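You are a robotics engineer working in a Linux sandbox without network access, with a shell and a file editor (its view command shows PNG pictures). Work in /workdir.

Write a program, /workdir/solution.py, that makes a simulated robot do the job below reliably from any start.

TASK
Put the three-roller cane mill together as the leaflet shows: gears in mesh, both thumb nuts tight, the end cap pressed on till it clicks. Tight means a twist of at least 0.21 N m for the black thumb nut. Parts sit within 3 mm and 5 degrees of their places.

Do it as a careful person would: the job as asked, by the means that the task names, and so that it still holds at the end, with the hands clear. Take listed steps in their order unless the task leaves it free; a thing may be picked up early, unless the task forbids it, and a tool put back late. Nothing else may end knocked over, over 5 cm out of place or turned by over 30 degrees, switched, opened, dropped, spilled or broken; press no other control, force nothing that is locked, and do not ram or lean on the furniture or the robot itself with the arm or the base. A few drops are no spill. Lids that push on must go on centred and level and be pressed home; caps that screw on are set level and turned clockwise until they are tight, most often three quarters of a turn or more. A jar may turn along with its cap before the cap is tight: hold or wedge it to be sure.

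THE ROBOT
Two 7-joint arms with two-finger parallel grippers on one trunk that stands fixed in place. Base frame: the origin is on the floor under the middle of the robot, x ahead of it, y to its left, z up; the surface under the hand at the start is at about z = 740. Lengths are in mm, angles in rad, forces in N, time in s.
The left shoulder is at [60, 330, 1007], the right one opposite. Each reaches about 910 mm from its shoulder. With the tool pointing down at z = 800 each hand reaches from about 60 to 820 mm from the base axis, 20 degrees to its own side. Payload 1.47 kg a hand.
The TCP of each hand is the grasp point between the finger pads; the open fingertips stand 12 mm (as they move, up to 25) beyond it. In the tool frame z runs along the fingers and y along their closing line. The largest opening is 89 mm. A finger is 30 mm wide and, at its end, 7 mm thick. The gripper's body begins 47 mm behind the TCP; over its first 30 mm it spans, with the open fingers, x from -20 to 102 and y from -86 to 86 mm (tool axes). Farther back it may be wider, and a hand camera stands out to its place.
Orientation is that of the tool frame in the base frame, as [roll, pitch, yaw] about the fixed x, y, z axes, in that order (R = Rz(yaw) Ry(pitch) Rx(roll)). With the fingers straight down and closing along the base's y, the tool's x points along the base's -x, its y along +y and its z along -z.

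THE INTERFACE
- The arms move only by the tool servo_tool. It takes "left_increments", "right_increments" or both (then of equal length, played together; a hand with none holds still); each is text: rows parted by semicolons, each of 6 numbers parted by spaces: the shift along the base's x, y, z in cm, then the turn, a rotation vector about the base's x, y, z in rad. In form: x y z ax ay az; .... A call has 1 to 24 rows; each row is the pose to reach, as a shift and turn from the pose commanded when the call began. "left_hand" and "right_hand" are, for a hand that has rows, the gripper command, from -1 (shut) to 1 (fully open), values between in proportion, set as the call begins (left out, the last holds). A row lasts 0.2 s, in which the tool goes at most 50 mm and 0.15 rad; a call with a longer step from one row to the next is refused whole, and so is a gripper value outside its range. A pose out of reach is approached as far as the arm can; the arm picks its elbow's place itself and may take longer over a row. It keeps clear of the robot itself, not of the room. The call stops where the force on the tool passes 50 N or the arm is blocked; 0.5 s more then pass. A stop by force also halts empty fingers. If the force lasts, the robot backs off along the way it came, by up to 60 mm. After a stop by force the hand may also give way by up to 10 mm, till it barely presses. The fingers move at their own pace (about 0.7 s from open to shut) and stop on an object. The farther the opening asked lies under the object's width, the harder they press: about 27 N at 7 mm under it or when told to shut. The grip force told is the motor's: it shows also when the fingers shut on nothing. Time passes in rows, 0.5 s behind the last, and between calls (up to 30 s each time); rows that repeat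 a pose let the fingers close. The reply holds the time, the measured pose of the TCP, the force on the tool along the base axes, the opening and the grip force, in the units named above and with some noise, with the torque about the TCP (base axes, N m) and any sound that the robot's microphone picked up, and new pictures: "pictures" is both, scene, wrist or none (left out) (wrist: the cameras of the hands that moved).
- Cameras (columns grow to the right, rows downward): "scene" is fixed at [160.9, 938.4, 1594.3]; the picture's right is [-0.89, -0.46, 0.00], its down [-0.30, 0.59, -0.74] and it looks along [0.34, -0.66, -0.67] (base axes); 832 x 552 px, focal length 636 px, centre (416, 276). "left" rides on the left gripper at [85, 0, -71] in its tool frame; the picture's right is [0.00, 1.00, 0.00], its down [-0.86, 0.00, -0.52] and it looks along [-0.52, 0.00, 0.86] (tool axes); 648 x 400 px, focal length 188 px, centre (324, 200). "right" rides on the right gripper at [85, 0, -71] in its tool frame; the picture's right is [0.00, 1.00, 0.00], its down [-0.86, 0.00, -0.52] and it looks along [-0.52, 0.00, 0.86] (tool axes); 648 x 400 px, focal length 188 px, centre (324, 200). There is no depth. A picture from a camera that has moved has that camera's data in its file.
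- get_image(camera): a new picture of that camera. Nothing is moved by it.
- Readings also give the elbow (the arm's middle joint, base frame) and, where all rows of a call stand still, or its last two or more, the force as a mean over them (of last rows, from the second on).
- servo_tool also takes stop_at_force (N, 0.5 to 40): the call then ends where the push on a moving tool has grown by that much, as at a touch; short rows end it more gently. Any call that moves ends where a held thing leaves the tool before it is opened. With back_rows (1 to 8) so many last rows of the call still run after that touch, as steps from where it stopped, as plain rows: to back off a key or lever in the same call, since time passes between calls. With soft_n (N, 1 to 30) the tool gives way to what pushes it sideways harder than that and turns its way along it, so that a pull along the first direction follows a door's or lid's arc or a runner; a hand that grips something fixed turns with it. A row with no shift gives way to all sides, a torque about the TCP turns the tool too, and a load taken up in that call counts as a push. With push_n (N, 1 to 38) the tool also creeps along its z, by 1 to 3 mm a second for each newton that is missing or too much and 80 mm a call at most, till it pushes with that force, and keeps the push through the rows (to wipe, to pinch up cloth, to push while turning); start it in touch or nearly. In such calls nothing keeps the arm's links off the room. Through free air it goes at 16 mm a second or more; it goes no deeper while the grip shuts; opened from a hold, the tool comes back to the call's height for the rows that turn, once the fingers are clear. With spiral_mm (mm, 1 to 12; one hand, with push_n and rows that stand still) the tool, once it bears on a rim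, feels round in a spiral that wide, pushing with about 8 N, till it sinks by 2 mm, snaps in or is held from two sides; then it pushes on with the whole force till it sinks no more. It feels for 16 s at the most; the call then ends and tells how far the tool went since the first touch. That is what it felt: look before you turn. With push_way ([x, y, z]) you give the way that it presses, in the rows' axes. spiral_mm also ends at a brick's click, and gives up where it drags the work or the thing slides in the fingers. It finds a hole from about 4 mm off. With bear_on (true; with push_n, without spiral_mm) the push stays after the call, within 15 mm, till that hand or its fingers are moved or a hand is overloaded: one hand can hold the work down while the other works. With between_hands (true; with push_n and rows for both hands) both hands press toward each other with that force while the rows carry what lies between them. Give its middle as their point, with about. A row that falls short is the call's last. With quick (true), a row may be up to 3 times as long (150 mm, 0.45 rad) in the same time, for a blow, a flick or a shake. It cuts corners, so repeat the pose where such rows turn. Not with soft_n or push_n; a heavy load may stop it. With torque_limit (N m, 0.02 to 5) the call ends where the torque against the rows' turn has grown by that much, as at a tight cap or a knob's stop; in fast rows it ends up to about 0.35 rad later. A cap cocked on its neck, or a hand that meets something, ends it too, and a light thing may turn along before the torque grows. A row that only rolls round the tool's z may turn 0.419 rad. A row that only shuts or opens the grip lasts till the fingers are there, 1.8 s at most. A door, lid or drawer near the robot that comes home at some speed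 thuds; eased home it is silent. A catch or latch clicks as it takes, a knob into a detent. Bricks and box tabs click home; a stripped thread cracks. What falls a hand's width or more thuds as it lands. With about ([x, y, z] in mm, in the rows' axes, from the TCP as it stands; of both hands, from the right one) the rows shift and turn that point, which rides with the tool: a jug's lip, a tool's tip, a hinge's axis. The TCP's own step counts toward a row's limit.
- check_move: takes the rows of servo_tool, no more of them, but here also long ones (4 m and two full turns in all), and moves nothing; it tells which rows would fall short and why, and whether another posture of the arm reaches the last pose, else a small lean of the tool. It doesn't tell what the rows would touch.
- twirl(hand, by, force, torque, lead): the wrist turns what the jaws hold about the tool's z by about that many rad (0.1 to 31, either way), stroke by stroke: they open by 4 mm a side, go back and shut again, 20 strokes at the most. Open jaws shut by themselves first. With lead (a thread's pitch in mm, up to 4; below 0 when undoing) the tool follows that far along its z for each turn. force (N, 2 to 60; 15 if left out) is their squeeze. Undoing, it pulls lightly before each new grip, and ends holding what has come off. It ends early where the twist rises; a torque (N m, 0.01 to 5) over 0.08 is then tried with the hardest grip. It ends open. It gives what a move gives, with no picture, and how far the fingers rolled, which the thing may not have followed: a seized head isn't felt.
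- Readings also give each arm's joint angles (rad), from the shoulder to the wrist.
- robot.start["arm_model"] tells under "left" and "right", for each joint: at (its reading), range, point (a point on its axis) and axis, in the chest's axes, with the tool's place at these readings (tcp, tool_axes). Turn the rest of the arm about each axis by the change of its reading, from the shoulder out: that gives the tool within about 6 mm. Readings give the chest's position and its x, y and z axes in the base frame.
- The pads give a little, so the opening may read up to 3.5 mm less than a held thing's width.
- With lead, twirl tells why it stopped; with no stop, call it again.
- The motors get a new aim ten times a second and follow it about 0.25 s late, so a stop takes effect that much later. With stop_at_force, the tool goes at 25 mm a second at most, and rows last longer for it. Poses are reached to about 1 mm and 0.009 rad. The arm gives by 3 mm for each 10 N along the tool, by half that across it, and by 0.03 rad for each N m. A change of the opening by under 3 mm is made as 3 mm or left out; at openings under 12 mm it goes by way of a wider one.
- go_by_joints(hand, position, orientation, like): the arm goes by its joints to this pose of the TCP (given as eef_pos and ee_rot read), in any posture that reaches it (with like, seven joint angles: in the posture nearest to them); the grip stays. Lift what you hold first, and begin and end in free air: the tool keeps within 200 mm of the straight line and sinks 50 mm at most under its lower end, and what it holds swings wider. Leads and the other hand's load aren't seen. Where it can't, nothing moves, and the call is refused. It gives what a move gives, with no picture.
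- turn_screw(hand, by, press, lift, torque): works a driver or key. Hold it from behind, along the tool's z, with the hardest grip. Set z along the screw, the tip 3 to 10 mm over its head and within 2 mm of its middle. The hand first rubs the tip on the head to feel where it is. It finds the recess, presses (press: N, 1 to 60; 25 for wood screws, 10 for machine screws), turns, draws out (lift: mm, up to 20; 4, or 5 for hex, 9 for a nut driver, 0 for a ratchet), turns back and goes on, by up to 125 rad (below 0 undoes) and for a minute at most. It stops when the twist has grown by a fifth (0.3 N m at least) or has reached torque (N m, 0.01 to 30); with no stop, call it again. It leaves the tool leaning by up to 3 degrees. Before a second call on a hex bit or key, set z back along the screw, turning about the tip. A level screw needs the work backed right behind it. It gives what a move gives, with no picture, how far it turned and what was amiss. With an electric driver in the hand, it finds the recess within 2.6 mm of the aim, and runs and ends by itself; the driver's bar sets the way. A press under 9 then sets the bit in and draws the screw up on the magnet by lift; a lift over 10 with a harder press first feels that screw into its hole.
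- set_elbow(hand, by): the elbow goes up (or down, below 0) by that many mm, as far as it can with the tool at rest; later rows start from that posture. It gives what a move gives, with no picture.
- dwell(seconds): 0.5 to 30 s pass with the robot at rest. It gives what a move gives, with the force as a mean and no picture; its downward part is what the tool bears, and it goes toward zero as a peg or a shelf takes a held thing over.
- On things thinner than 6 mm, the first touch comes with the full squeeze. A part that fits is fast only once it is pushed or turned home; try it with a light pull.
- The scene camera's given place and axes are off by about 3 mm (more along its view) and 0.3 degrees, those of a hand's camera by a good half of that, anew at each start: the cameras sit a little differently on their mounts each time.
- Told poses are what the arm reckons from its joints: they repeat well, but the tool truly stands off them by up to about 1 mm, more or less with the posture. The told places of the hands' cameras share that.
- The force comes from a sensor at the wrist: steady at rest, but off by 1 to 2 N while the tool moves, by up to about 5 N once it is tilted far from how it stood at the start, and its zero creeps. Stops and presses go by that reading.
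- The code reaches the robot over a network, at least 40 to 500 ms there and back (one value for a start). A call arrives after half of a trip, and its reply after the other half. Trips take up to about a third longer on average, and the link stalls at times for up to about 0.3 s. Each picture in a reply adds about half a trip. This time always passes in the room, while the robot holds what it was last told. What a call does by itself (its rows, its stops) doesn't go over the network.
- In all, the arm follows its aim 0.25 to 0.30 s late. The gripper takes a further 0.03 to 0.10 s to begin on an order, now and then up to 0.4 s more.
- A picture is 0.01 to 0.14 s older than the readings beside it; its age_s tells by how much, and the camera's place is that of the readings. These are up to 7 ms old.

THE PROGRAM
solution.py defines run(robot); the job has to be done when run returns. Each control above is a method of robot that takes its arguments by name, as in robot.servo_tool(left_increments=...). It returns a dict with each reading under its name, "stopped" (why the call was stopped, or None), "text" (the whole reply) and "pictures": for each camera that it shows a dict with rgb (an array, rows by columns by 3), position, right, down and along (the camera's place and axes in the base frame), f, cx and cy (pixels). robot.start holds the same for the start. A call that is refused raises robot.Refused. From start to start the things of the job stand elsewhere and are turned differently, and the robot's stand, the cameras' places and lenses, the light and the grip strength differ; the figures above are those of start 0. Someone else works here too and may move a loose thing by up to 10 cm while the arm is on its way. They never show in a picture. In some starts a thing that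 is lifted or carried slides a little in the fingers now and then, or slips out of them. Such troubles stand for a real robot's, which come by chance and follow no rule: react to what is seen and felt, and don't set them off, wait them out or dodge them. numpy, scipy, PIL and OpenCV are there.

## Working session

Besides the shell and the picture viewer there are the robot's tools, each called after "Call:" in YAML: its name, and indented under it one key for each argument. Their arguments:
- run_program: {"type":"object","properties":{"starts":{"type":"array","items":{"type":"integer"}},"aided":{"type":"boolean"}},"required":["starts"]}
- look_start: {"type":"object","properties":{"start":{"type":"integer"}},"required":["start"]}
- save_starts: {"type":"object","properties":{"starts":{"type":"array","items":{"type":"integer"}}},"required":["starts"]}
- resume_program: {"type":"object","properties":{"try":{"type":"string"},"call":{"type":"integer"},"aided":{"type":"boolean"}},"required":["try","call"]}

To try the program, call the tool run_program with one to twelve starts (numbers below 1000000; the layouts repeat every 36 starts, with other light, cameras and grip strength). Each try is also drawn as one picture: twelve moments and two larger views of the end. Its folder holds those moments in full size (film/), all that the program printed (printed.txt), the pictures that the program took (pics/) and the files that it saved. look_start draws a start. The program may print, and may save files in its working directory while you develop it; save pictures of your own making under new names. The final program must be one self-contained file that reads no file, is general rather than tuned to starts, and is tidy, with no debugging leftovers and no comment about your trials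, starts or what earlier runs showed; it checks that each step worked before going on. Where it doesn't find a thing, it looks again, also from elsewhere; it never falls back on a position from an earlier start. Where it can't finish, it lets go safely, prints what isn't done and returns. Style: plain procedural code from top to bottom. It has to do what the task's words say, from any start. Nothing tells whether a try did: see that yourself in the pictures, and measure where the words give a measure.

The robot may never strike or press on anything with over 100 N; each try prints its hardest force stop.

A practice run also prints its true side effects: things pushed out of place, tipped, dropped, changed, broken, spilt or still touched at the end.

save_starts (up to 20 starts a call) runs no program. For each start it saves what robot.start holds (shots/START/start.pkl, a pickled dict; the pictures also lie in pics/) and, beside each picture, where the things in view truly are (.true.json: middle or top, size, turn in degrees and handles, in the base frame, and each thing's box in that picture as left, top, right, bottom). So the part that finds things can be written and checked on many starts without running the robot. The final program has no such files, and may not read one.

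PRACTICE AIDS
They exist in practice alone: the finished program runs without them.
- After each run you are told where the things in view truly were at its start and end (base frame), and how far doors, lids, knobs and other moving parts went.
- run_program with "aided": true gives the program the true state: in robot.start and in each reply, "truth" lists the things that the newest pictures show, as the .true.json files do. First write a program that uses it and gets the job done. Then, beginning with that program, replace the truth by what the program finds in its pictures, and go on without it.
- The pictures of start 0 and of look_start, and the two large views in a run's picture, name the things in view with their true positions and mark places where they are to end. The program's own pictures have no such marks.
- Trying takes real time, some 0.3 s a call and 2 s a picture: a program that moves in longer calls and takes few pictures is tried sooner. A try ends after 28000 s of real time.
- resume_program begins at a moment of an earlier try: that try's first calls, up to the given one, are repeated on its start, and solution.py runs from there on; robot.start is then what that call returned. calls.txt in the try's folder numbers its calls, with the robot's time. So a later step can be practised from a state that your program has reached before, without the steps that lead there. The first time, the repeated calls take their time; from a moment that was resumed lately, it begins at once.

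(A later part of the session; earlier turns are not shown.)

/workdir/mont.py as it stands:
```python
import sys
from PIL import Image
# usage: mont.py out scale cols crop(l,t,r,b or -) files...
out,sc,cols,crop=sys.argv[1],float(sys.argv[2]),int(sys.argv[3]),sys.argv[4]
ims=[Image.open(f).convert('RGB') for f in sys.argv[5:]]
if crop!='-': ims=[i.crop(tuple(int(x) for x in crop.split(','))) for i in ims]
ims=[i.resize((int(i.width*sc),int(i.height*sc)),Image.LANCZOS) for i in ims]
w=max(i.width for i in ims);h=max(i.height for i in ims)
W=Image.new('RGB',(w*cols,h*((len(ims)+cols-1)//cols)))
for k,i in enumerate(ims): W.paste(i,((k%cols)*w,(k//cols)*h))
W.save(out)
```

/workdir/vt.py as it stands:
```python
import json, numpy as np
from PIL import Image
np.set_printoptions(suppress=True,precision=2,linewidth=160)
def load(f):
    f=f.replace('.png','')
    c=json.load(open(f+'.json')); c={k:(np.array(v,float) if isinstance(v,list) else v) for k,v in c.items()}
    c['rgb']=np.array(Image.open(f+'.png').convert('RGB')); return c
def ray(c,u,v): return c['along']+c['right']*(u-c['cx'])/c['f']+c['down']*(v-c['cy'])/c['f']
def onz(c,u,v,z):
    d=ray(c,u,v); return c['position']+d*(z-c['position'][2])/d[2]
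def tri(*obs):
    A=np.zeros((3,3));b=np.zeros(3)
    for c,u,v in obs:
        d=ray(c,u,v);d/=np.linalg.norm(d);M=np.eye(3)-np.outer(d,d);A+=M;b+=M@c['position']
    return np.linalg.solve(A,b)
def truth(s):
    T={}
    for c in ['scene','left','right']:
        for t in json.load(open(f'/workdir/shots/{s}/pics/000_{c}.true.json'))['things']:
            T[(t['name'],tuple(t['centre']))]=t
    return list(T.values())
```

View /workdir/v/m.png

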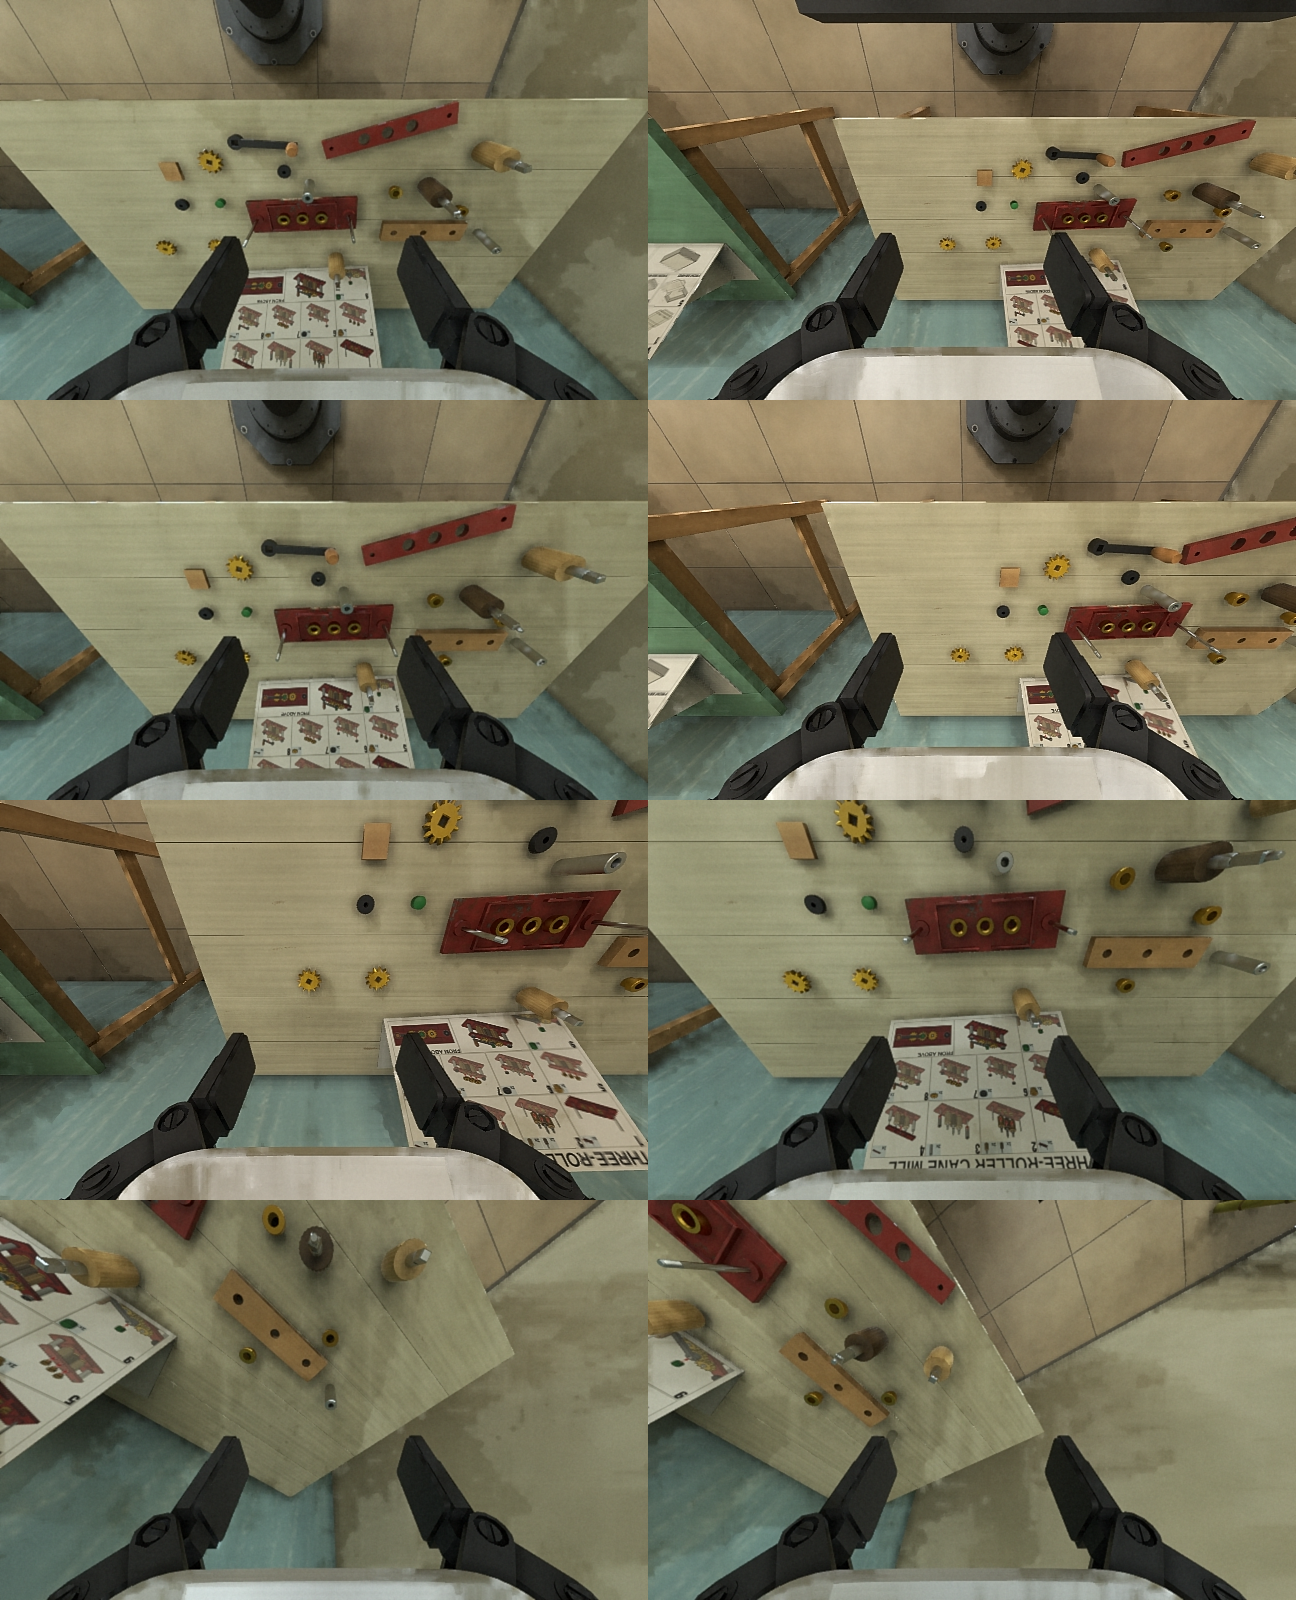

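View /workdir/v/leaf.png

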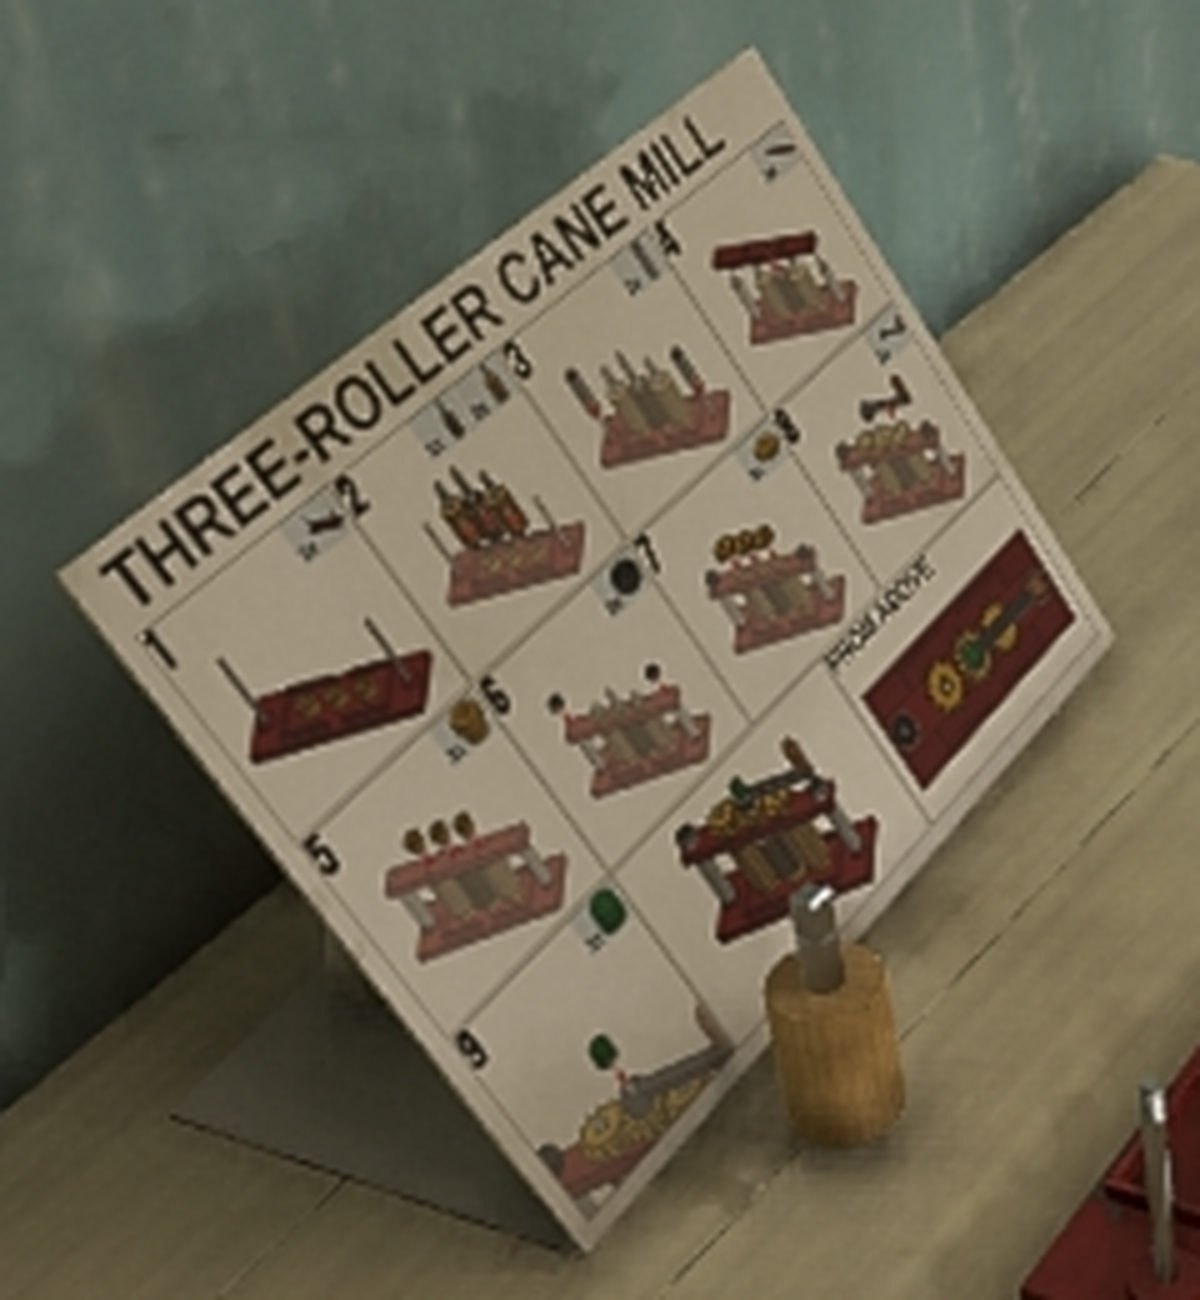

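```bash
cd /workdir && export OMP_NUM_THREADS=1 OPENBLAS_NUM_THREADS=1 && python -c "
import pickle,numpy as np,json
np.set_printoptions(suppress=True,precision=4,linewidth=160)
s=pickle.load(open('shots/0/start.pkl','rb'))
for h in ('left','right'):
    m=s['arm_model'][h]
    for k in m: print(k,np.array(m[k]).tolist())
for i in range(0,36,5):
    s=pickle.load(open(f'shots/{i}/start.pkl','rb')); print(i,s['chest position'],s['chest axes'],s['arm_model']['left']['point'][0],s['left_eef_pos'],s['right_eef_pos'])
t=json.load(open('shots/0/pics/000_scene.true.json'))
print(t.keys()); print(t['things'][:3])
"; cat runs/003_start0/calls.txt | head -30; python -c "import sys,scipy,numpy,cv2; print(sys.version,scipy.__version__,numpy.__version__,cv2.__version__)"; cat t.py
```

```text
at [0.63094, -0.42865, -0.26861, 2.10015, -0.11118, 1.457, -2.74348]
range [[-3.05433, 3.05433], [-2.02458, 2.05949], [-3.05433, 3.05433], [-0.05236, 3.15905], [-3.05433, 3.05433], [-1.65806, 3.10669], [-3.05433, 3.05433]]
point [[60.0, 330.0, 0.0], [60.0, 330.0, 0.0], [-38.3, 401.8, 266.5], [7.1, 385.9, 287.5], [332.1, 258.5, 325.2], [332.1, 258.5, 325.2], [402.2, 229.0, 228.2]]
axis [[0.0, 0.0, -1.0], [0.5899, 0.8075, 0.0], [0.3356, -0.2452, -0.9095], [0.3738, 0.9209, -0.1103], [-0.9158, 0.3853, 0.1135], [0.3878, 0.9217, -0.0001], [0.0, 0.0001, 1.0]]
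slides [False, False, False, False, False, False, False]
tcp [402.2, 229.0, 78.4]
tool_axes [[-1.0, 0.0002, 0.0], [0.0002, 1.0, -0.0001], [0.0, -0.0001, -1.0]]
at [1.12678, -0.46164, -0.42708, 1.95302, -0.18605, 1.61234, -2.4117]
range [[-3.05433, 3.05433], [-2.02458, 2.05949], [-3.05433, 3.05433], [-0.05236, 3.15905], [-3.05433, 3.05433], [-1.65806, 3.10669], [-3.05433, 3.05433]]
point [[60.0, -330.0, 0.0], [60.0, -330.0, 0.0], [3.9, -447.8, 262.3], [42.0, -418.5, 283.6], [303.7, -202.7, 374.2], [303.7, -202.7, 374.2], [360.3, -151.9, 277.2]]
axis [[0.0, 0.0, 1.0], [-0.903, 0.4296, 0.0], [-0.1913, -0.4022, 0.8953], [-0.6625, 0.7259, 0.1845], [0.7433, 0.6676, 0.0422], [-0.6682, 0.744, -0.0003], [0.0007, 0.0002, -1.0]]
slides [False, False, False, False, False, False, False]
tcp [360.4, -151.8, 127.4]
tool_axes [[-1.0, -0.002, -0.0007], [-0.002, 1.0, 0.0002], [0.0007, 0.0002, -1.0]]
0 [0.2, -0.0, 1007.2] [[1.0, 0.0, 0.0], [0.0, 1.0, 0.0], [0.0, 0.0, 1.0]] [60.0, 330.0, 0.0] [402.3, 228.9, 1085.2] [360.4, -151.7, 1134.5]
5 [0.0, -0.1, 1007.1] [[1.0, 0.0, 0.0], [0.0, 1.0, 0.0], [0.0, 0.0, 1.0]] [60.0, 330.0, 0.0] [435.5, 156.1, 1060.4] [369.1, -130.3, 1079.5]
10 [-0.0, 0.1, 1006.9] [[1.0, -0.0002, 0.0], [0.0002, 1.0, 0.0], [0.0, 0.0, 1.0]] [60.0, 330.0, 0.0] [382.8, 261.2, 1112.3] [383.0, -81.0, 1089.9]
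15 [-0.0, 0.0, 1007.0] [[1.0, 0.0, 0.0], [0.0, 1.0, 0.0], [0.0, 0.0, 1.0]] [60.0, 330.0, 0.0] [389.2, 250.6, 1079.0] [461.3, -31.1, 1117.7]
20 [-0.2, 0.2, 1007.0] [[1.0, 0.0, 0.0], [0.0, 1.0, 0.0], [0.0, 0.0, 1.0]] [60.0, 330.0, 0.0] [388.4, 252.1, 1106.0] [377.6, -106.2, 1132.1]
25 [-0.0, -0.1, 1006.9] [[1.0, -0.0002, 0.0], [0.0002, 1.0, 0.0], [0.0, 0.0, 1.0]] [60.0, 330.0, 0.0] [421.5, 390.7, 1071.9] [388.8, -45.8, 1048.7]
30 [-0.0, 0.0, 1007.1] [[1.0, 0.0, 0.0], [0.0, 1.0, 0.0], [0.0, 0.0, 1.0]] [60.0, 330.0, 0.0] [360.0, 154.8, 1089.4] [356.3, -162.7, 1122.6]
35 [-0.1, 0.1, 1007.1] [[1.0, -0.0002, 0.0], [0.0002, 1.0, 0.0], [0.0, 0.0, 1.0]] [60.0, 330.0, 0.0] [400.9, 231.5, 1080.2] [426.5, -180.4, 1045.3]
dict_keys(['time_s', 'things'])
[{'name': 'red mill bed', 'centre': [607.0, 176.0, 798.0], 'size': [280.0, 100.0, 116.0], 'yaw': -87.0, 'tilt': 0, 'foot_top_z': [740.0, 856.0], 'box': [334, 219, 444, 359]}, {'name': 'pale short roller', 'centre': [438.0, 569.0, 799.0], 'size': [46.0, 46.0, 119.0], 'yaw': -66.0, 'tilt': 0, 'foot_top_z': [740.0, 859.0], 'box': [344, 460, 380, 520]}, {'name': 'brass bush', 'centre': [535.0, 401.0, 751.0], 'size': [32.0, 32.0, 22.0], 'yaw': 171.0, 'tilt': 0, 'foot_top_z': [740.0, 762.0], 'box': [355, 384, 375, 404]}]
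1 1.7 s servo_tool
2 4.4 s servo_tool
3 4.7 s get_image
4 6.8 s servo_tool
5 7.2 s get_image
6 9.5 s servo_tool
7 9.8 s get_image
8 12.4 s servo_tool
9 13.9 s servo_tool
10 15.4 s servo_tool
11 17.6 s servo_tool
12 17.9 s get_image
13 20.2 s servo_tool
14 21.6 s servo_tool
15 23.3 s servo_tool
16 23.6 s get_image
17 25.6 s servo_tool
18 28.0 s servo_tool
19 30.2 s servo_tool
20 30.5 s get_image
21 32.8 s servo_tool
22 35.2 s servo_tool
23 36.9 s servo_tool
24 37.2 s get_image
25 39.2 s servo_tool
26 41.1 s servo_tool
27 42.6 s servo_tool
28 43.0 s get_image
29 44.7 s servo_tool
30 46.7 s servo_tool
3.13.15 (main, Aug  5 2026, 12:25:43) [GCC 15.3.0] 1.16.1 2.3.5 4.12.0
from gfit import *
from vt import *
import glob
A='runs/003_start0/pics/';B='runs/004_start0/pics/'
v0=lambda f,op=88.8:cview(0,f,op)
cs=(.3,.3,.3,.003,.003,.003)
def bed(p):
    so=[box(-140,140,-50,50,0,p['t'],'r')]; ex=[]
    for x in (-48,0,48): so+=[cylinder(p['sr'],p['t'],p['sz'],'r',x)]
    for x in (-p['sx'],p['sx']): so+=[cylinder(14,p['t'],p['bz'],'r',x),cylinder(4,p['bz'],115,'r',x)]
    return so,ex
ps=[1,1,.3,0,0,.01]
gfit(bed,dict(t=10,sz=25,bz=17,sr=15,sx=118),{'*':1},[v0(A+'015_left'),v0(A+'020_left'),v0(B+'095_left',22),v0(B+'074_left',32)],upright(607,176,740,np.radians(-87)),ps,csig=cs)
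P='runs/006_start4/pics/'
gfit(bed,dict(t=10,sz=25,bz=17,sr=15,sx=118),{'*':1},[cview(4,P+f'{k:03d}_left') for k in (10,14,18,22,26,30)],upright(593,194,740,np.radians(-89)),ps,csig=cs)
print(CAL[0,'left'][:3,3],CAL[4,'left'][:3,3])
ims=[]
def roller(p):
    c=p['h']-p['c']
    return [cylinder(8,0,p['b0'],'s'),cylinder(p['R'],p['b0'],p['b1'],'w'),cylinder(p['r'],p['b1'],p['s1'],'s'),box(-p['h'],p['h'],-p['h'],p['h'],p['s1'],p['top']-p['c'],'s')],[oblong(c,c,p['top'])]
rg=(3,3,2,2,1.5,1.5,1)
ims+=gfit(roller,dict(b0=14,R=23,b1=76,r=8,s1=98,h=5.6,top=119,c=1.5),{'*':2},[v0(A+'030_left'),v0(B+'130_left',32),v0(B+'131_left',32),v0(A+'035_left')],upright(438,569,740,np.radians(-66)),ps,csig=cs,rng=rg,zoom=4)[:3]
def dark(p):
    so,ex=roller(p); return so+[cylinder(p['pr'],p['top'],140,'s')],ex
ims+=gfit(dark,dict(b0=14,R=23,b1=76,r=8,s1=98,h=5.6,top=131,c=1.5,pr=4),{'*':2},[v0(A+'035_left')],upright(519,474,740,np.radians(20)),ps,csig=cs,rng=rg,zoom=4)[:1]
def bush(p): return [cylinder(p['r'],0,p['f'],'b'),cylinder(p['R'],p['f'],p['top'],'b')],[ring(p['i'],p['top'])]
ims+=gfit(bush,dict(r=12,f=13,R=16,top=22,i=8.5),{'*':1},[v0(A+'025_left'),v0(B+'026_left',48),v0(B+'027_left',48),v0(B+'030_left',32),v0(A+'045_left')][:3]+[v0(A+'045_left')],upright(535,401,740),ps,csig=cs,rng=rg)[2:]
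def gear(p):
    L=[oblong(p['h'],p['h'],12)]
    for k in range(12):
        Q=np.array([[p['r0']*np.cos(.26),-p['r0']*np.sin(.26),12],[p['r0'],-p['w0'],12],[24,-p['w1'],12],[p['r1'],-p['w2'],12],[p['r1'],p['w2'],12],[24,p['w1'],12],[p['r0'],p['w0'],12],[p['r0']*np.cos(.26),p['r0']*np.sin(.26),12]])
        L.append(Q@rot([0,0,k*np.pi/6]).T)
    return [cylinder(18,0,12,'-')],L
ims+=gfit(gear,dict(h=6,r0=19.5,w0=2,w1=2,r1=27.3,w2=.8),{'*':1},[v0(A+'055_left'),v0(B+'048_left',71),v0(B+'050_left',71)],upright(462,-23,740,np.radians(160)),ps,csig=cs,rng=rg)[2:]
def nut(p): return [cylinder(11,0,p['f'],'b'),cylinder(p['R'],p['f'],p['top'],'b')],[ring(p['i'],p['top'])]
gfit(nut,dict(f=4,R=16,top=15,i=4),{'*':1},[v0(B+'070_left',48),v0(B+'072_left',48),v0(A+'050_left')],upright(484,140,740),ps,csig=cs,rng=rg)
def cap(p): return [cylinder(p['R'],0,p['top'],'b')],[]
gfit(cap,dict(R=11,top=16),{'*':1},[v0(B+'091_left',38),v0(B+'092_left',38)],upright(572,-29,740),[3,3,.3,0,0,0],csig=cs)
def pil(p): return [cylinder(p['R'],0,p['top'],'b')],[ring(p['i'],p['top'])]
ims+=gfit(pil,dict(R=12,top=74,i=6),{'*':1},[v0(B+'111_left',40),v0(B+'112_left',40)],upright(518,196,740),ps,csig=cs,rng=rg)[1:]
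def plate(p): return [box(-135,135,-20,20,0,p['t'],'r')],[ring(p['a'],p['t'],x) for x in(-p['p'],0,p['p'])]+[ring(p['b'],p['t'],x) for x in(-p['s'],p['s'])]
gfit(plate,dict(t=14,a=12,p=48,b=4.5,s=118),{'*':1},[v0(A+'045_left'),v0(A+'030_left')],upright(399,360,740,np.radians(106)),ps,csig=cs)
def crank(p): return [cylinder(p['R'],0,p['H'],'k'),box(10,p['L'],-p['w'],p['w'],p['a0'],p['a1'],'k'),cylinder(p['hr'],p['a1']+6,p['top']-6,'-',p['X'])],[oblong(p['h'],p['h'],p['H']),ring(p['tr'],p['top'],p['X'])]+[l for l in solid_lines(cylinder(p['hr'],p['a1']+10,p['top']-10,'-',p['X']),np.array([50.,50,130]))[:0]]
T=upright(417,40,741,np.radians(85))@frame(turn=(0,.087,0))
ims+=gfit(crank,dict(R=15,H=18,L=130,w=7,a0=10,a1=18,hr=11,top=62,X=120,h=6.3,tr=8.5),{'*':3},[v0(A+'050_left'),v0(B+'052_left',55),v0(B+'114_left',24)],T,[3,3,1,0,0,.03],csig=cs,rng=(7,6,5,4,3,3,2,2,1.5))
sheet(ims,'v/c.png')
```

```bash
cd /workdir && python mont.py v/m.png 0.62 4 - $(for i in 0 1 2 3 4 5 6 7 8 9 10 11; do ls runs/005_start$i/pics/*left.png | sed -n '2p'; done) $(for i in 0 1 2 3 4 5 6 7 8 9 10 11; do ls runs/005_start$i/pics/*left.png | sed -n '4p'; done)
```

```text
(no output)
```

View /workdir/v/m.png

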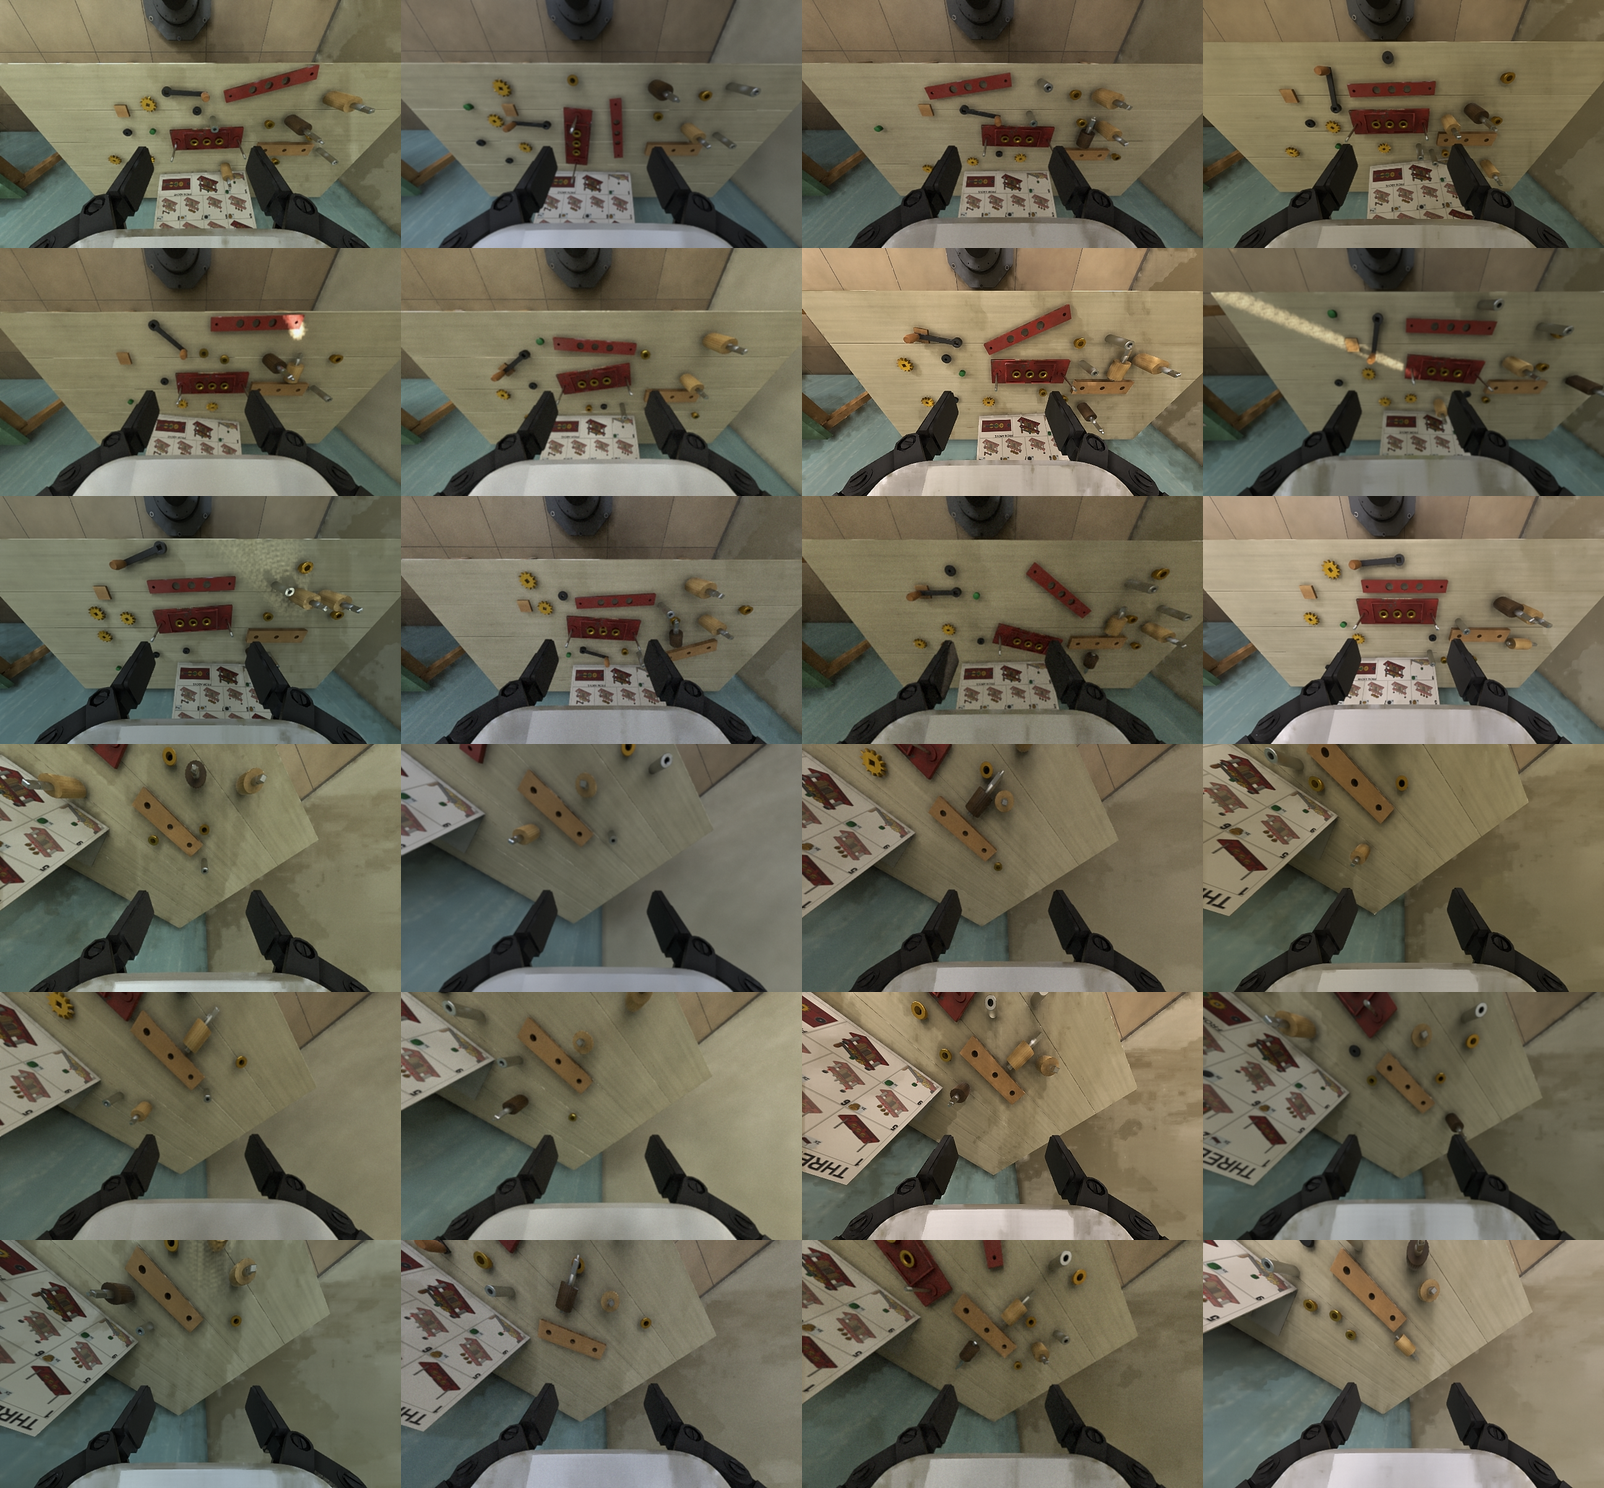

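```bash
cd /workdir && python mont.py v/m.png 1.25 2 - runs/006_start4/pics/0{10,18,22,26}_left.png runs/003_start0/pics/0{15,50}_left.png; ls runs/006_start20 runs/006_start20/pics; cat runs/006_start20/printed.txt | tail -5
```

```text
runs/006_start20:
calls.txt
film
film.png
pics
printed.txt
solution.py

runs/006_start20/pics:
000_left.json
000_left.png
000_right.json
000_right.png
000_scene.json
000_scene.png
002_left.json
002_left.png
           ~~~~~~~~~~~~^^
Refused: it found no way there; nothing moved
```

View /workdir/v/m.png

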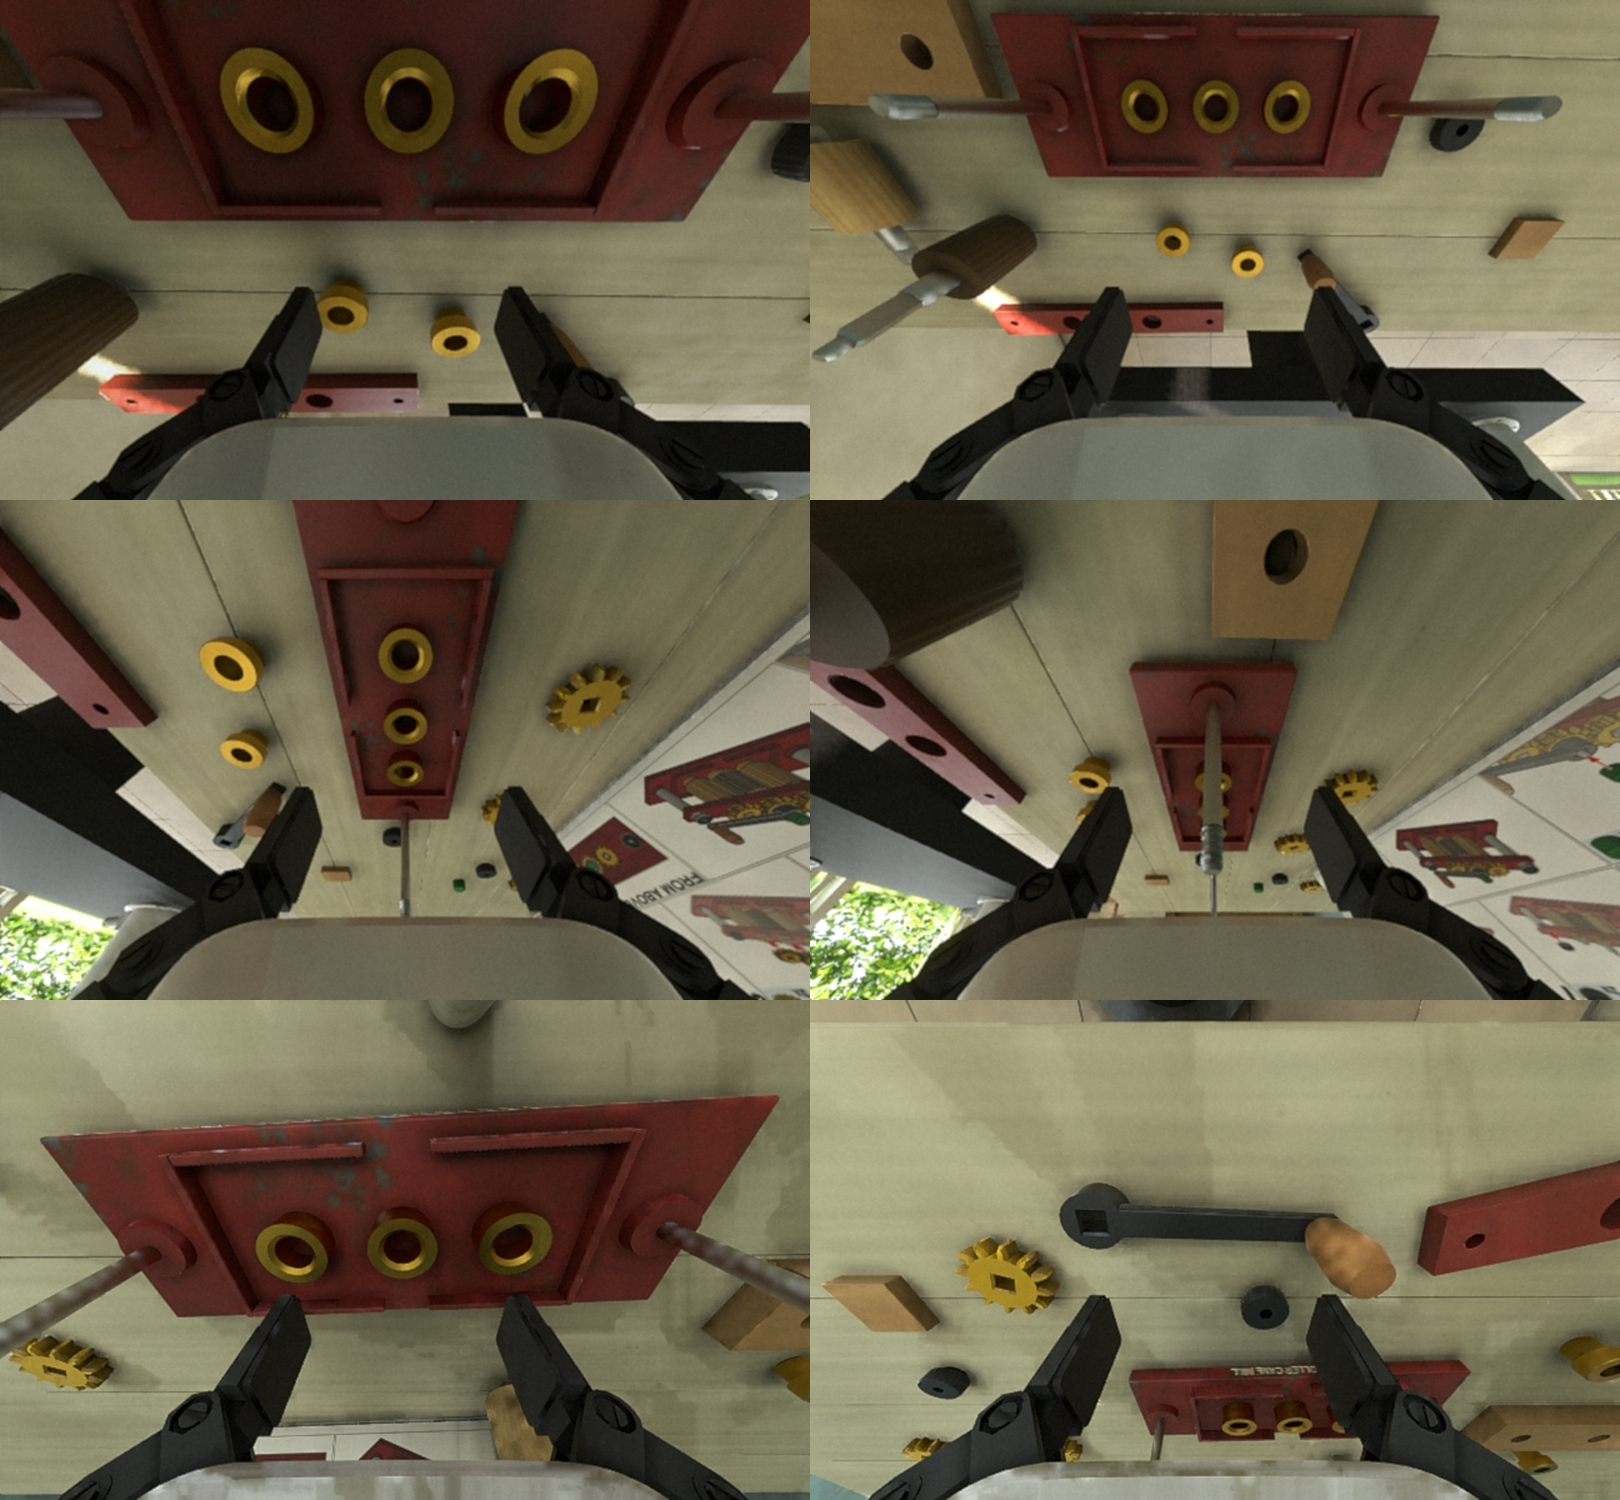

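```bash
cd /workdir && export OMP_NUM_THREADS=1 OPENBLAS_NUM_THREADS=1 && python -c "
from vt import *
for s in range(36):
    T=[t for t in truth(s) if 'bed' in t['name']][0]
    c=np.array(T['centre'][:2]);a=np.radians(T['yaw']);d=np.array([np.cos(a),np.sin(a)])
    L=[int(np.linalg.norm(c+k*d-[60,330])) for k in(-118,0,118)];R=[int(np.linalg.norm(c+k*d-[60,-330])) for k in(-118,0,118)]
    print(s,c,T['yaw'],L,R,'<<' if max(min(l,r) for l,r in zip(L,R))>680 else '', '!' if max(L)>680 else '')
"; python mont.py v/m.png 1.2 2 - runs/004_start0/pics/0{34,36,57,78}_right.png
```

```text
0 [607. 176.] -87.0 [542, 568, 616] [825, 745, 675]  
1 [617.  52.] -7.0 [512, 622, 734] [592, 675, 767] << !
2 [599. 206.] -92.0 [543, 553, 587] [850, 760, 678]  
3 [532. 103.] -89.0 [482, 523, 586] [724, 640, 569]  
4 [593. 194.] -89.0 [531, 550, 592] [833, 747, 671]  
5 [577. 124.] -80.0 [504, 556, 626] [756, 688, 634]  
6 [540. 250.] -90.0 [481, 486, 519] [847, 752, 666]  
7 [531. 297.] -96.0 [490, 472, 482] [887, 784, 685]  
8 [537. 124.] -86.0 [477, 519, 583] [739, 658, 590]  
9 [583. 158.] -94.0 [533, 550, 590] [805, 715, 634]  
10 [640. 256.] -107.0 [615, 584, 576] [930, 824, 722]  
11 [507. 126.] -90.0 [455, 491, 550] [727, 638, 560]  
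12 [618. 141.] -89.0 [560, 589, 638] [809, 730, 662]  
13 [527. 230.] -92.0 [471, 477, 511] [825, 729, 640]  
14 [698. 256.] 5.0 [527, 642, 758] [776, 866, 962] << !
15 [476. 287.] -90.0 [422, 418, 446] [844, 744, 649]  
16 [549. 172.] -82.0 [474, 513, 575] [778, 700, 635]  
17 [568. 264.] -84.0 [498, 512, 551] [867, 781, 705]  
18 [535. 151.] 91.0 [561, 507, 476] [599, 676, 763]  
19 [540. 250.] -90.0 [481, 486, 519] [847, 752, 666]  
20 [547. 204.] -86.0 [478, 503, 551] [808, 722, 646]  
21 [549. 242.] -90.0 [489, 496, 530] [845, 752, 667]  
22 [583. 207.] -91.0 [525, 537, 573] [839, 749, 668]  
23 [543. 277.] -90.0 [487, 485, 512] [871, 775, 687]  
24 [603.  78.] -85.0 [549, 598, 665] [748, 679, 624]  
25 [532. 228.] -91.0 [474, 482, 518] [825, 730, 643]  
26 [609. 273.] -78.0 [527, 551, 598] [889, 815, 752]  
27 [583. 143.] -92.0 [531, 555, 601] [791, 705, 628]  
28 [410. 179.] -90.0 [351, 381, 441] [718, 617, 524]  
29 [631. 216.] -89.0 [568, 582, 618] [874, 790, 715]  
30 [530. 131.] 165.0 [627, 510, 393] [725, 658, 606]  
31 [590. 250.] -90.0 [531, 536, 565] [876, 785, 703]  
32 [529. 265.] -96.0 [484, 473, 491] [859, 757, 660]  
33 [581. 293.] -92.0 [531, 522, 539] [908, 812, 722]  
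34 [609. 279.] 133.0 [644, 551, 469] [818, 819, 838]  
35 [589. 206.] -92.0 [533, 543, 577] [843, 753, 671]  
```

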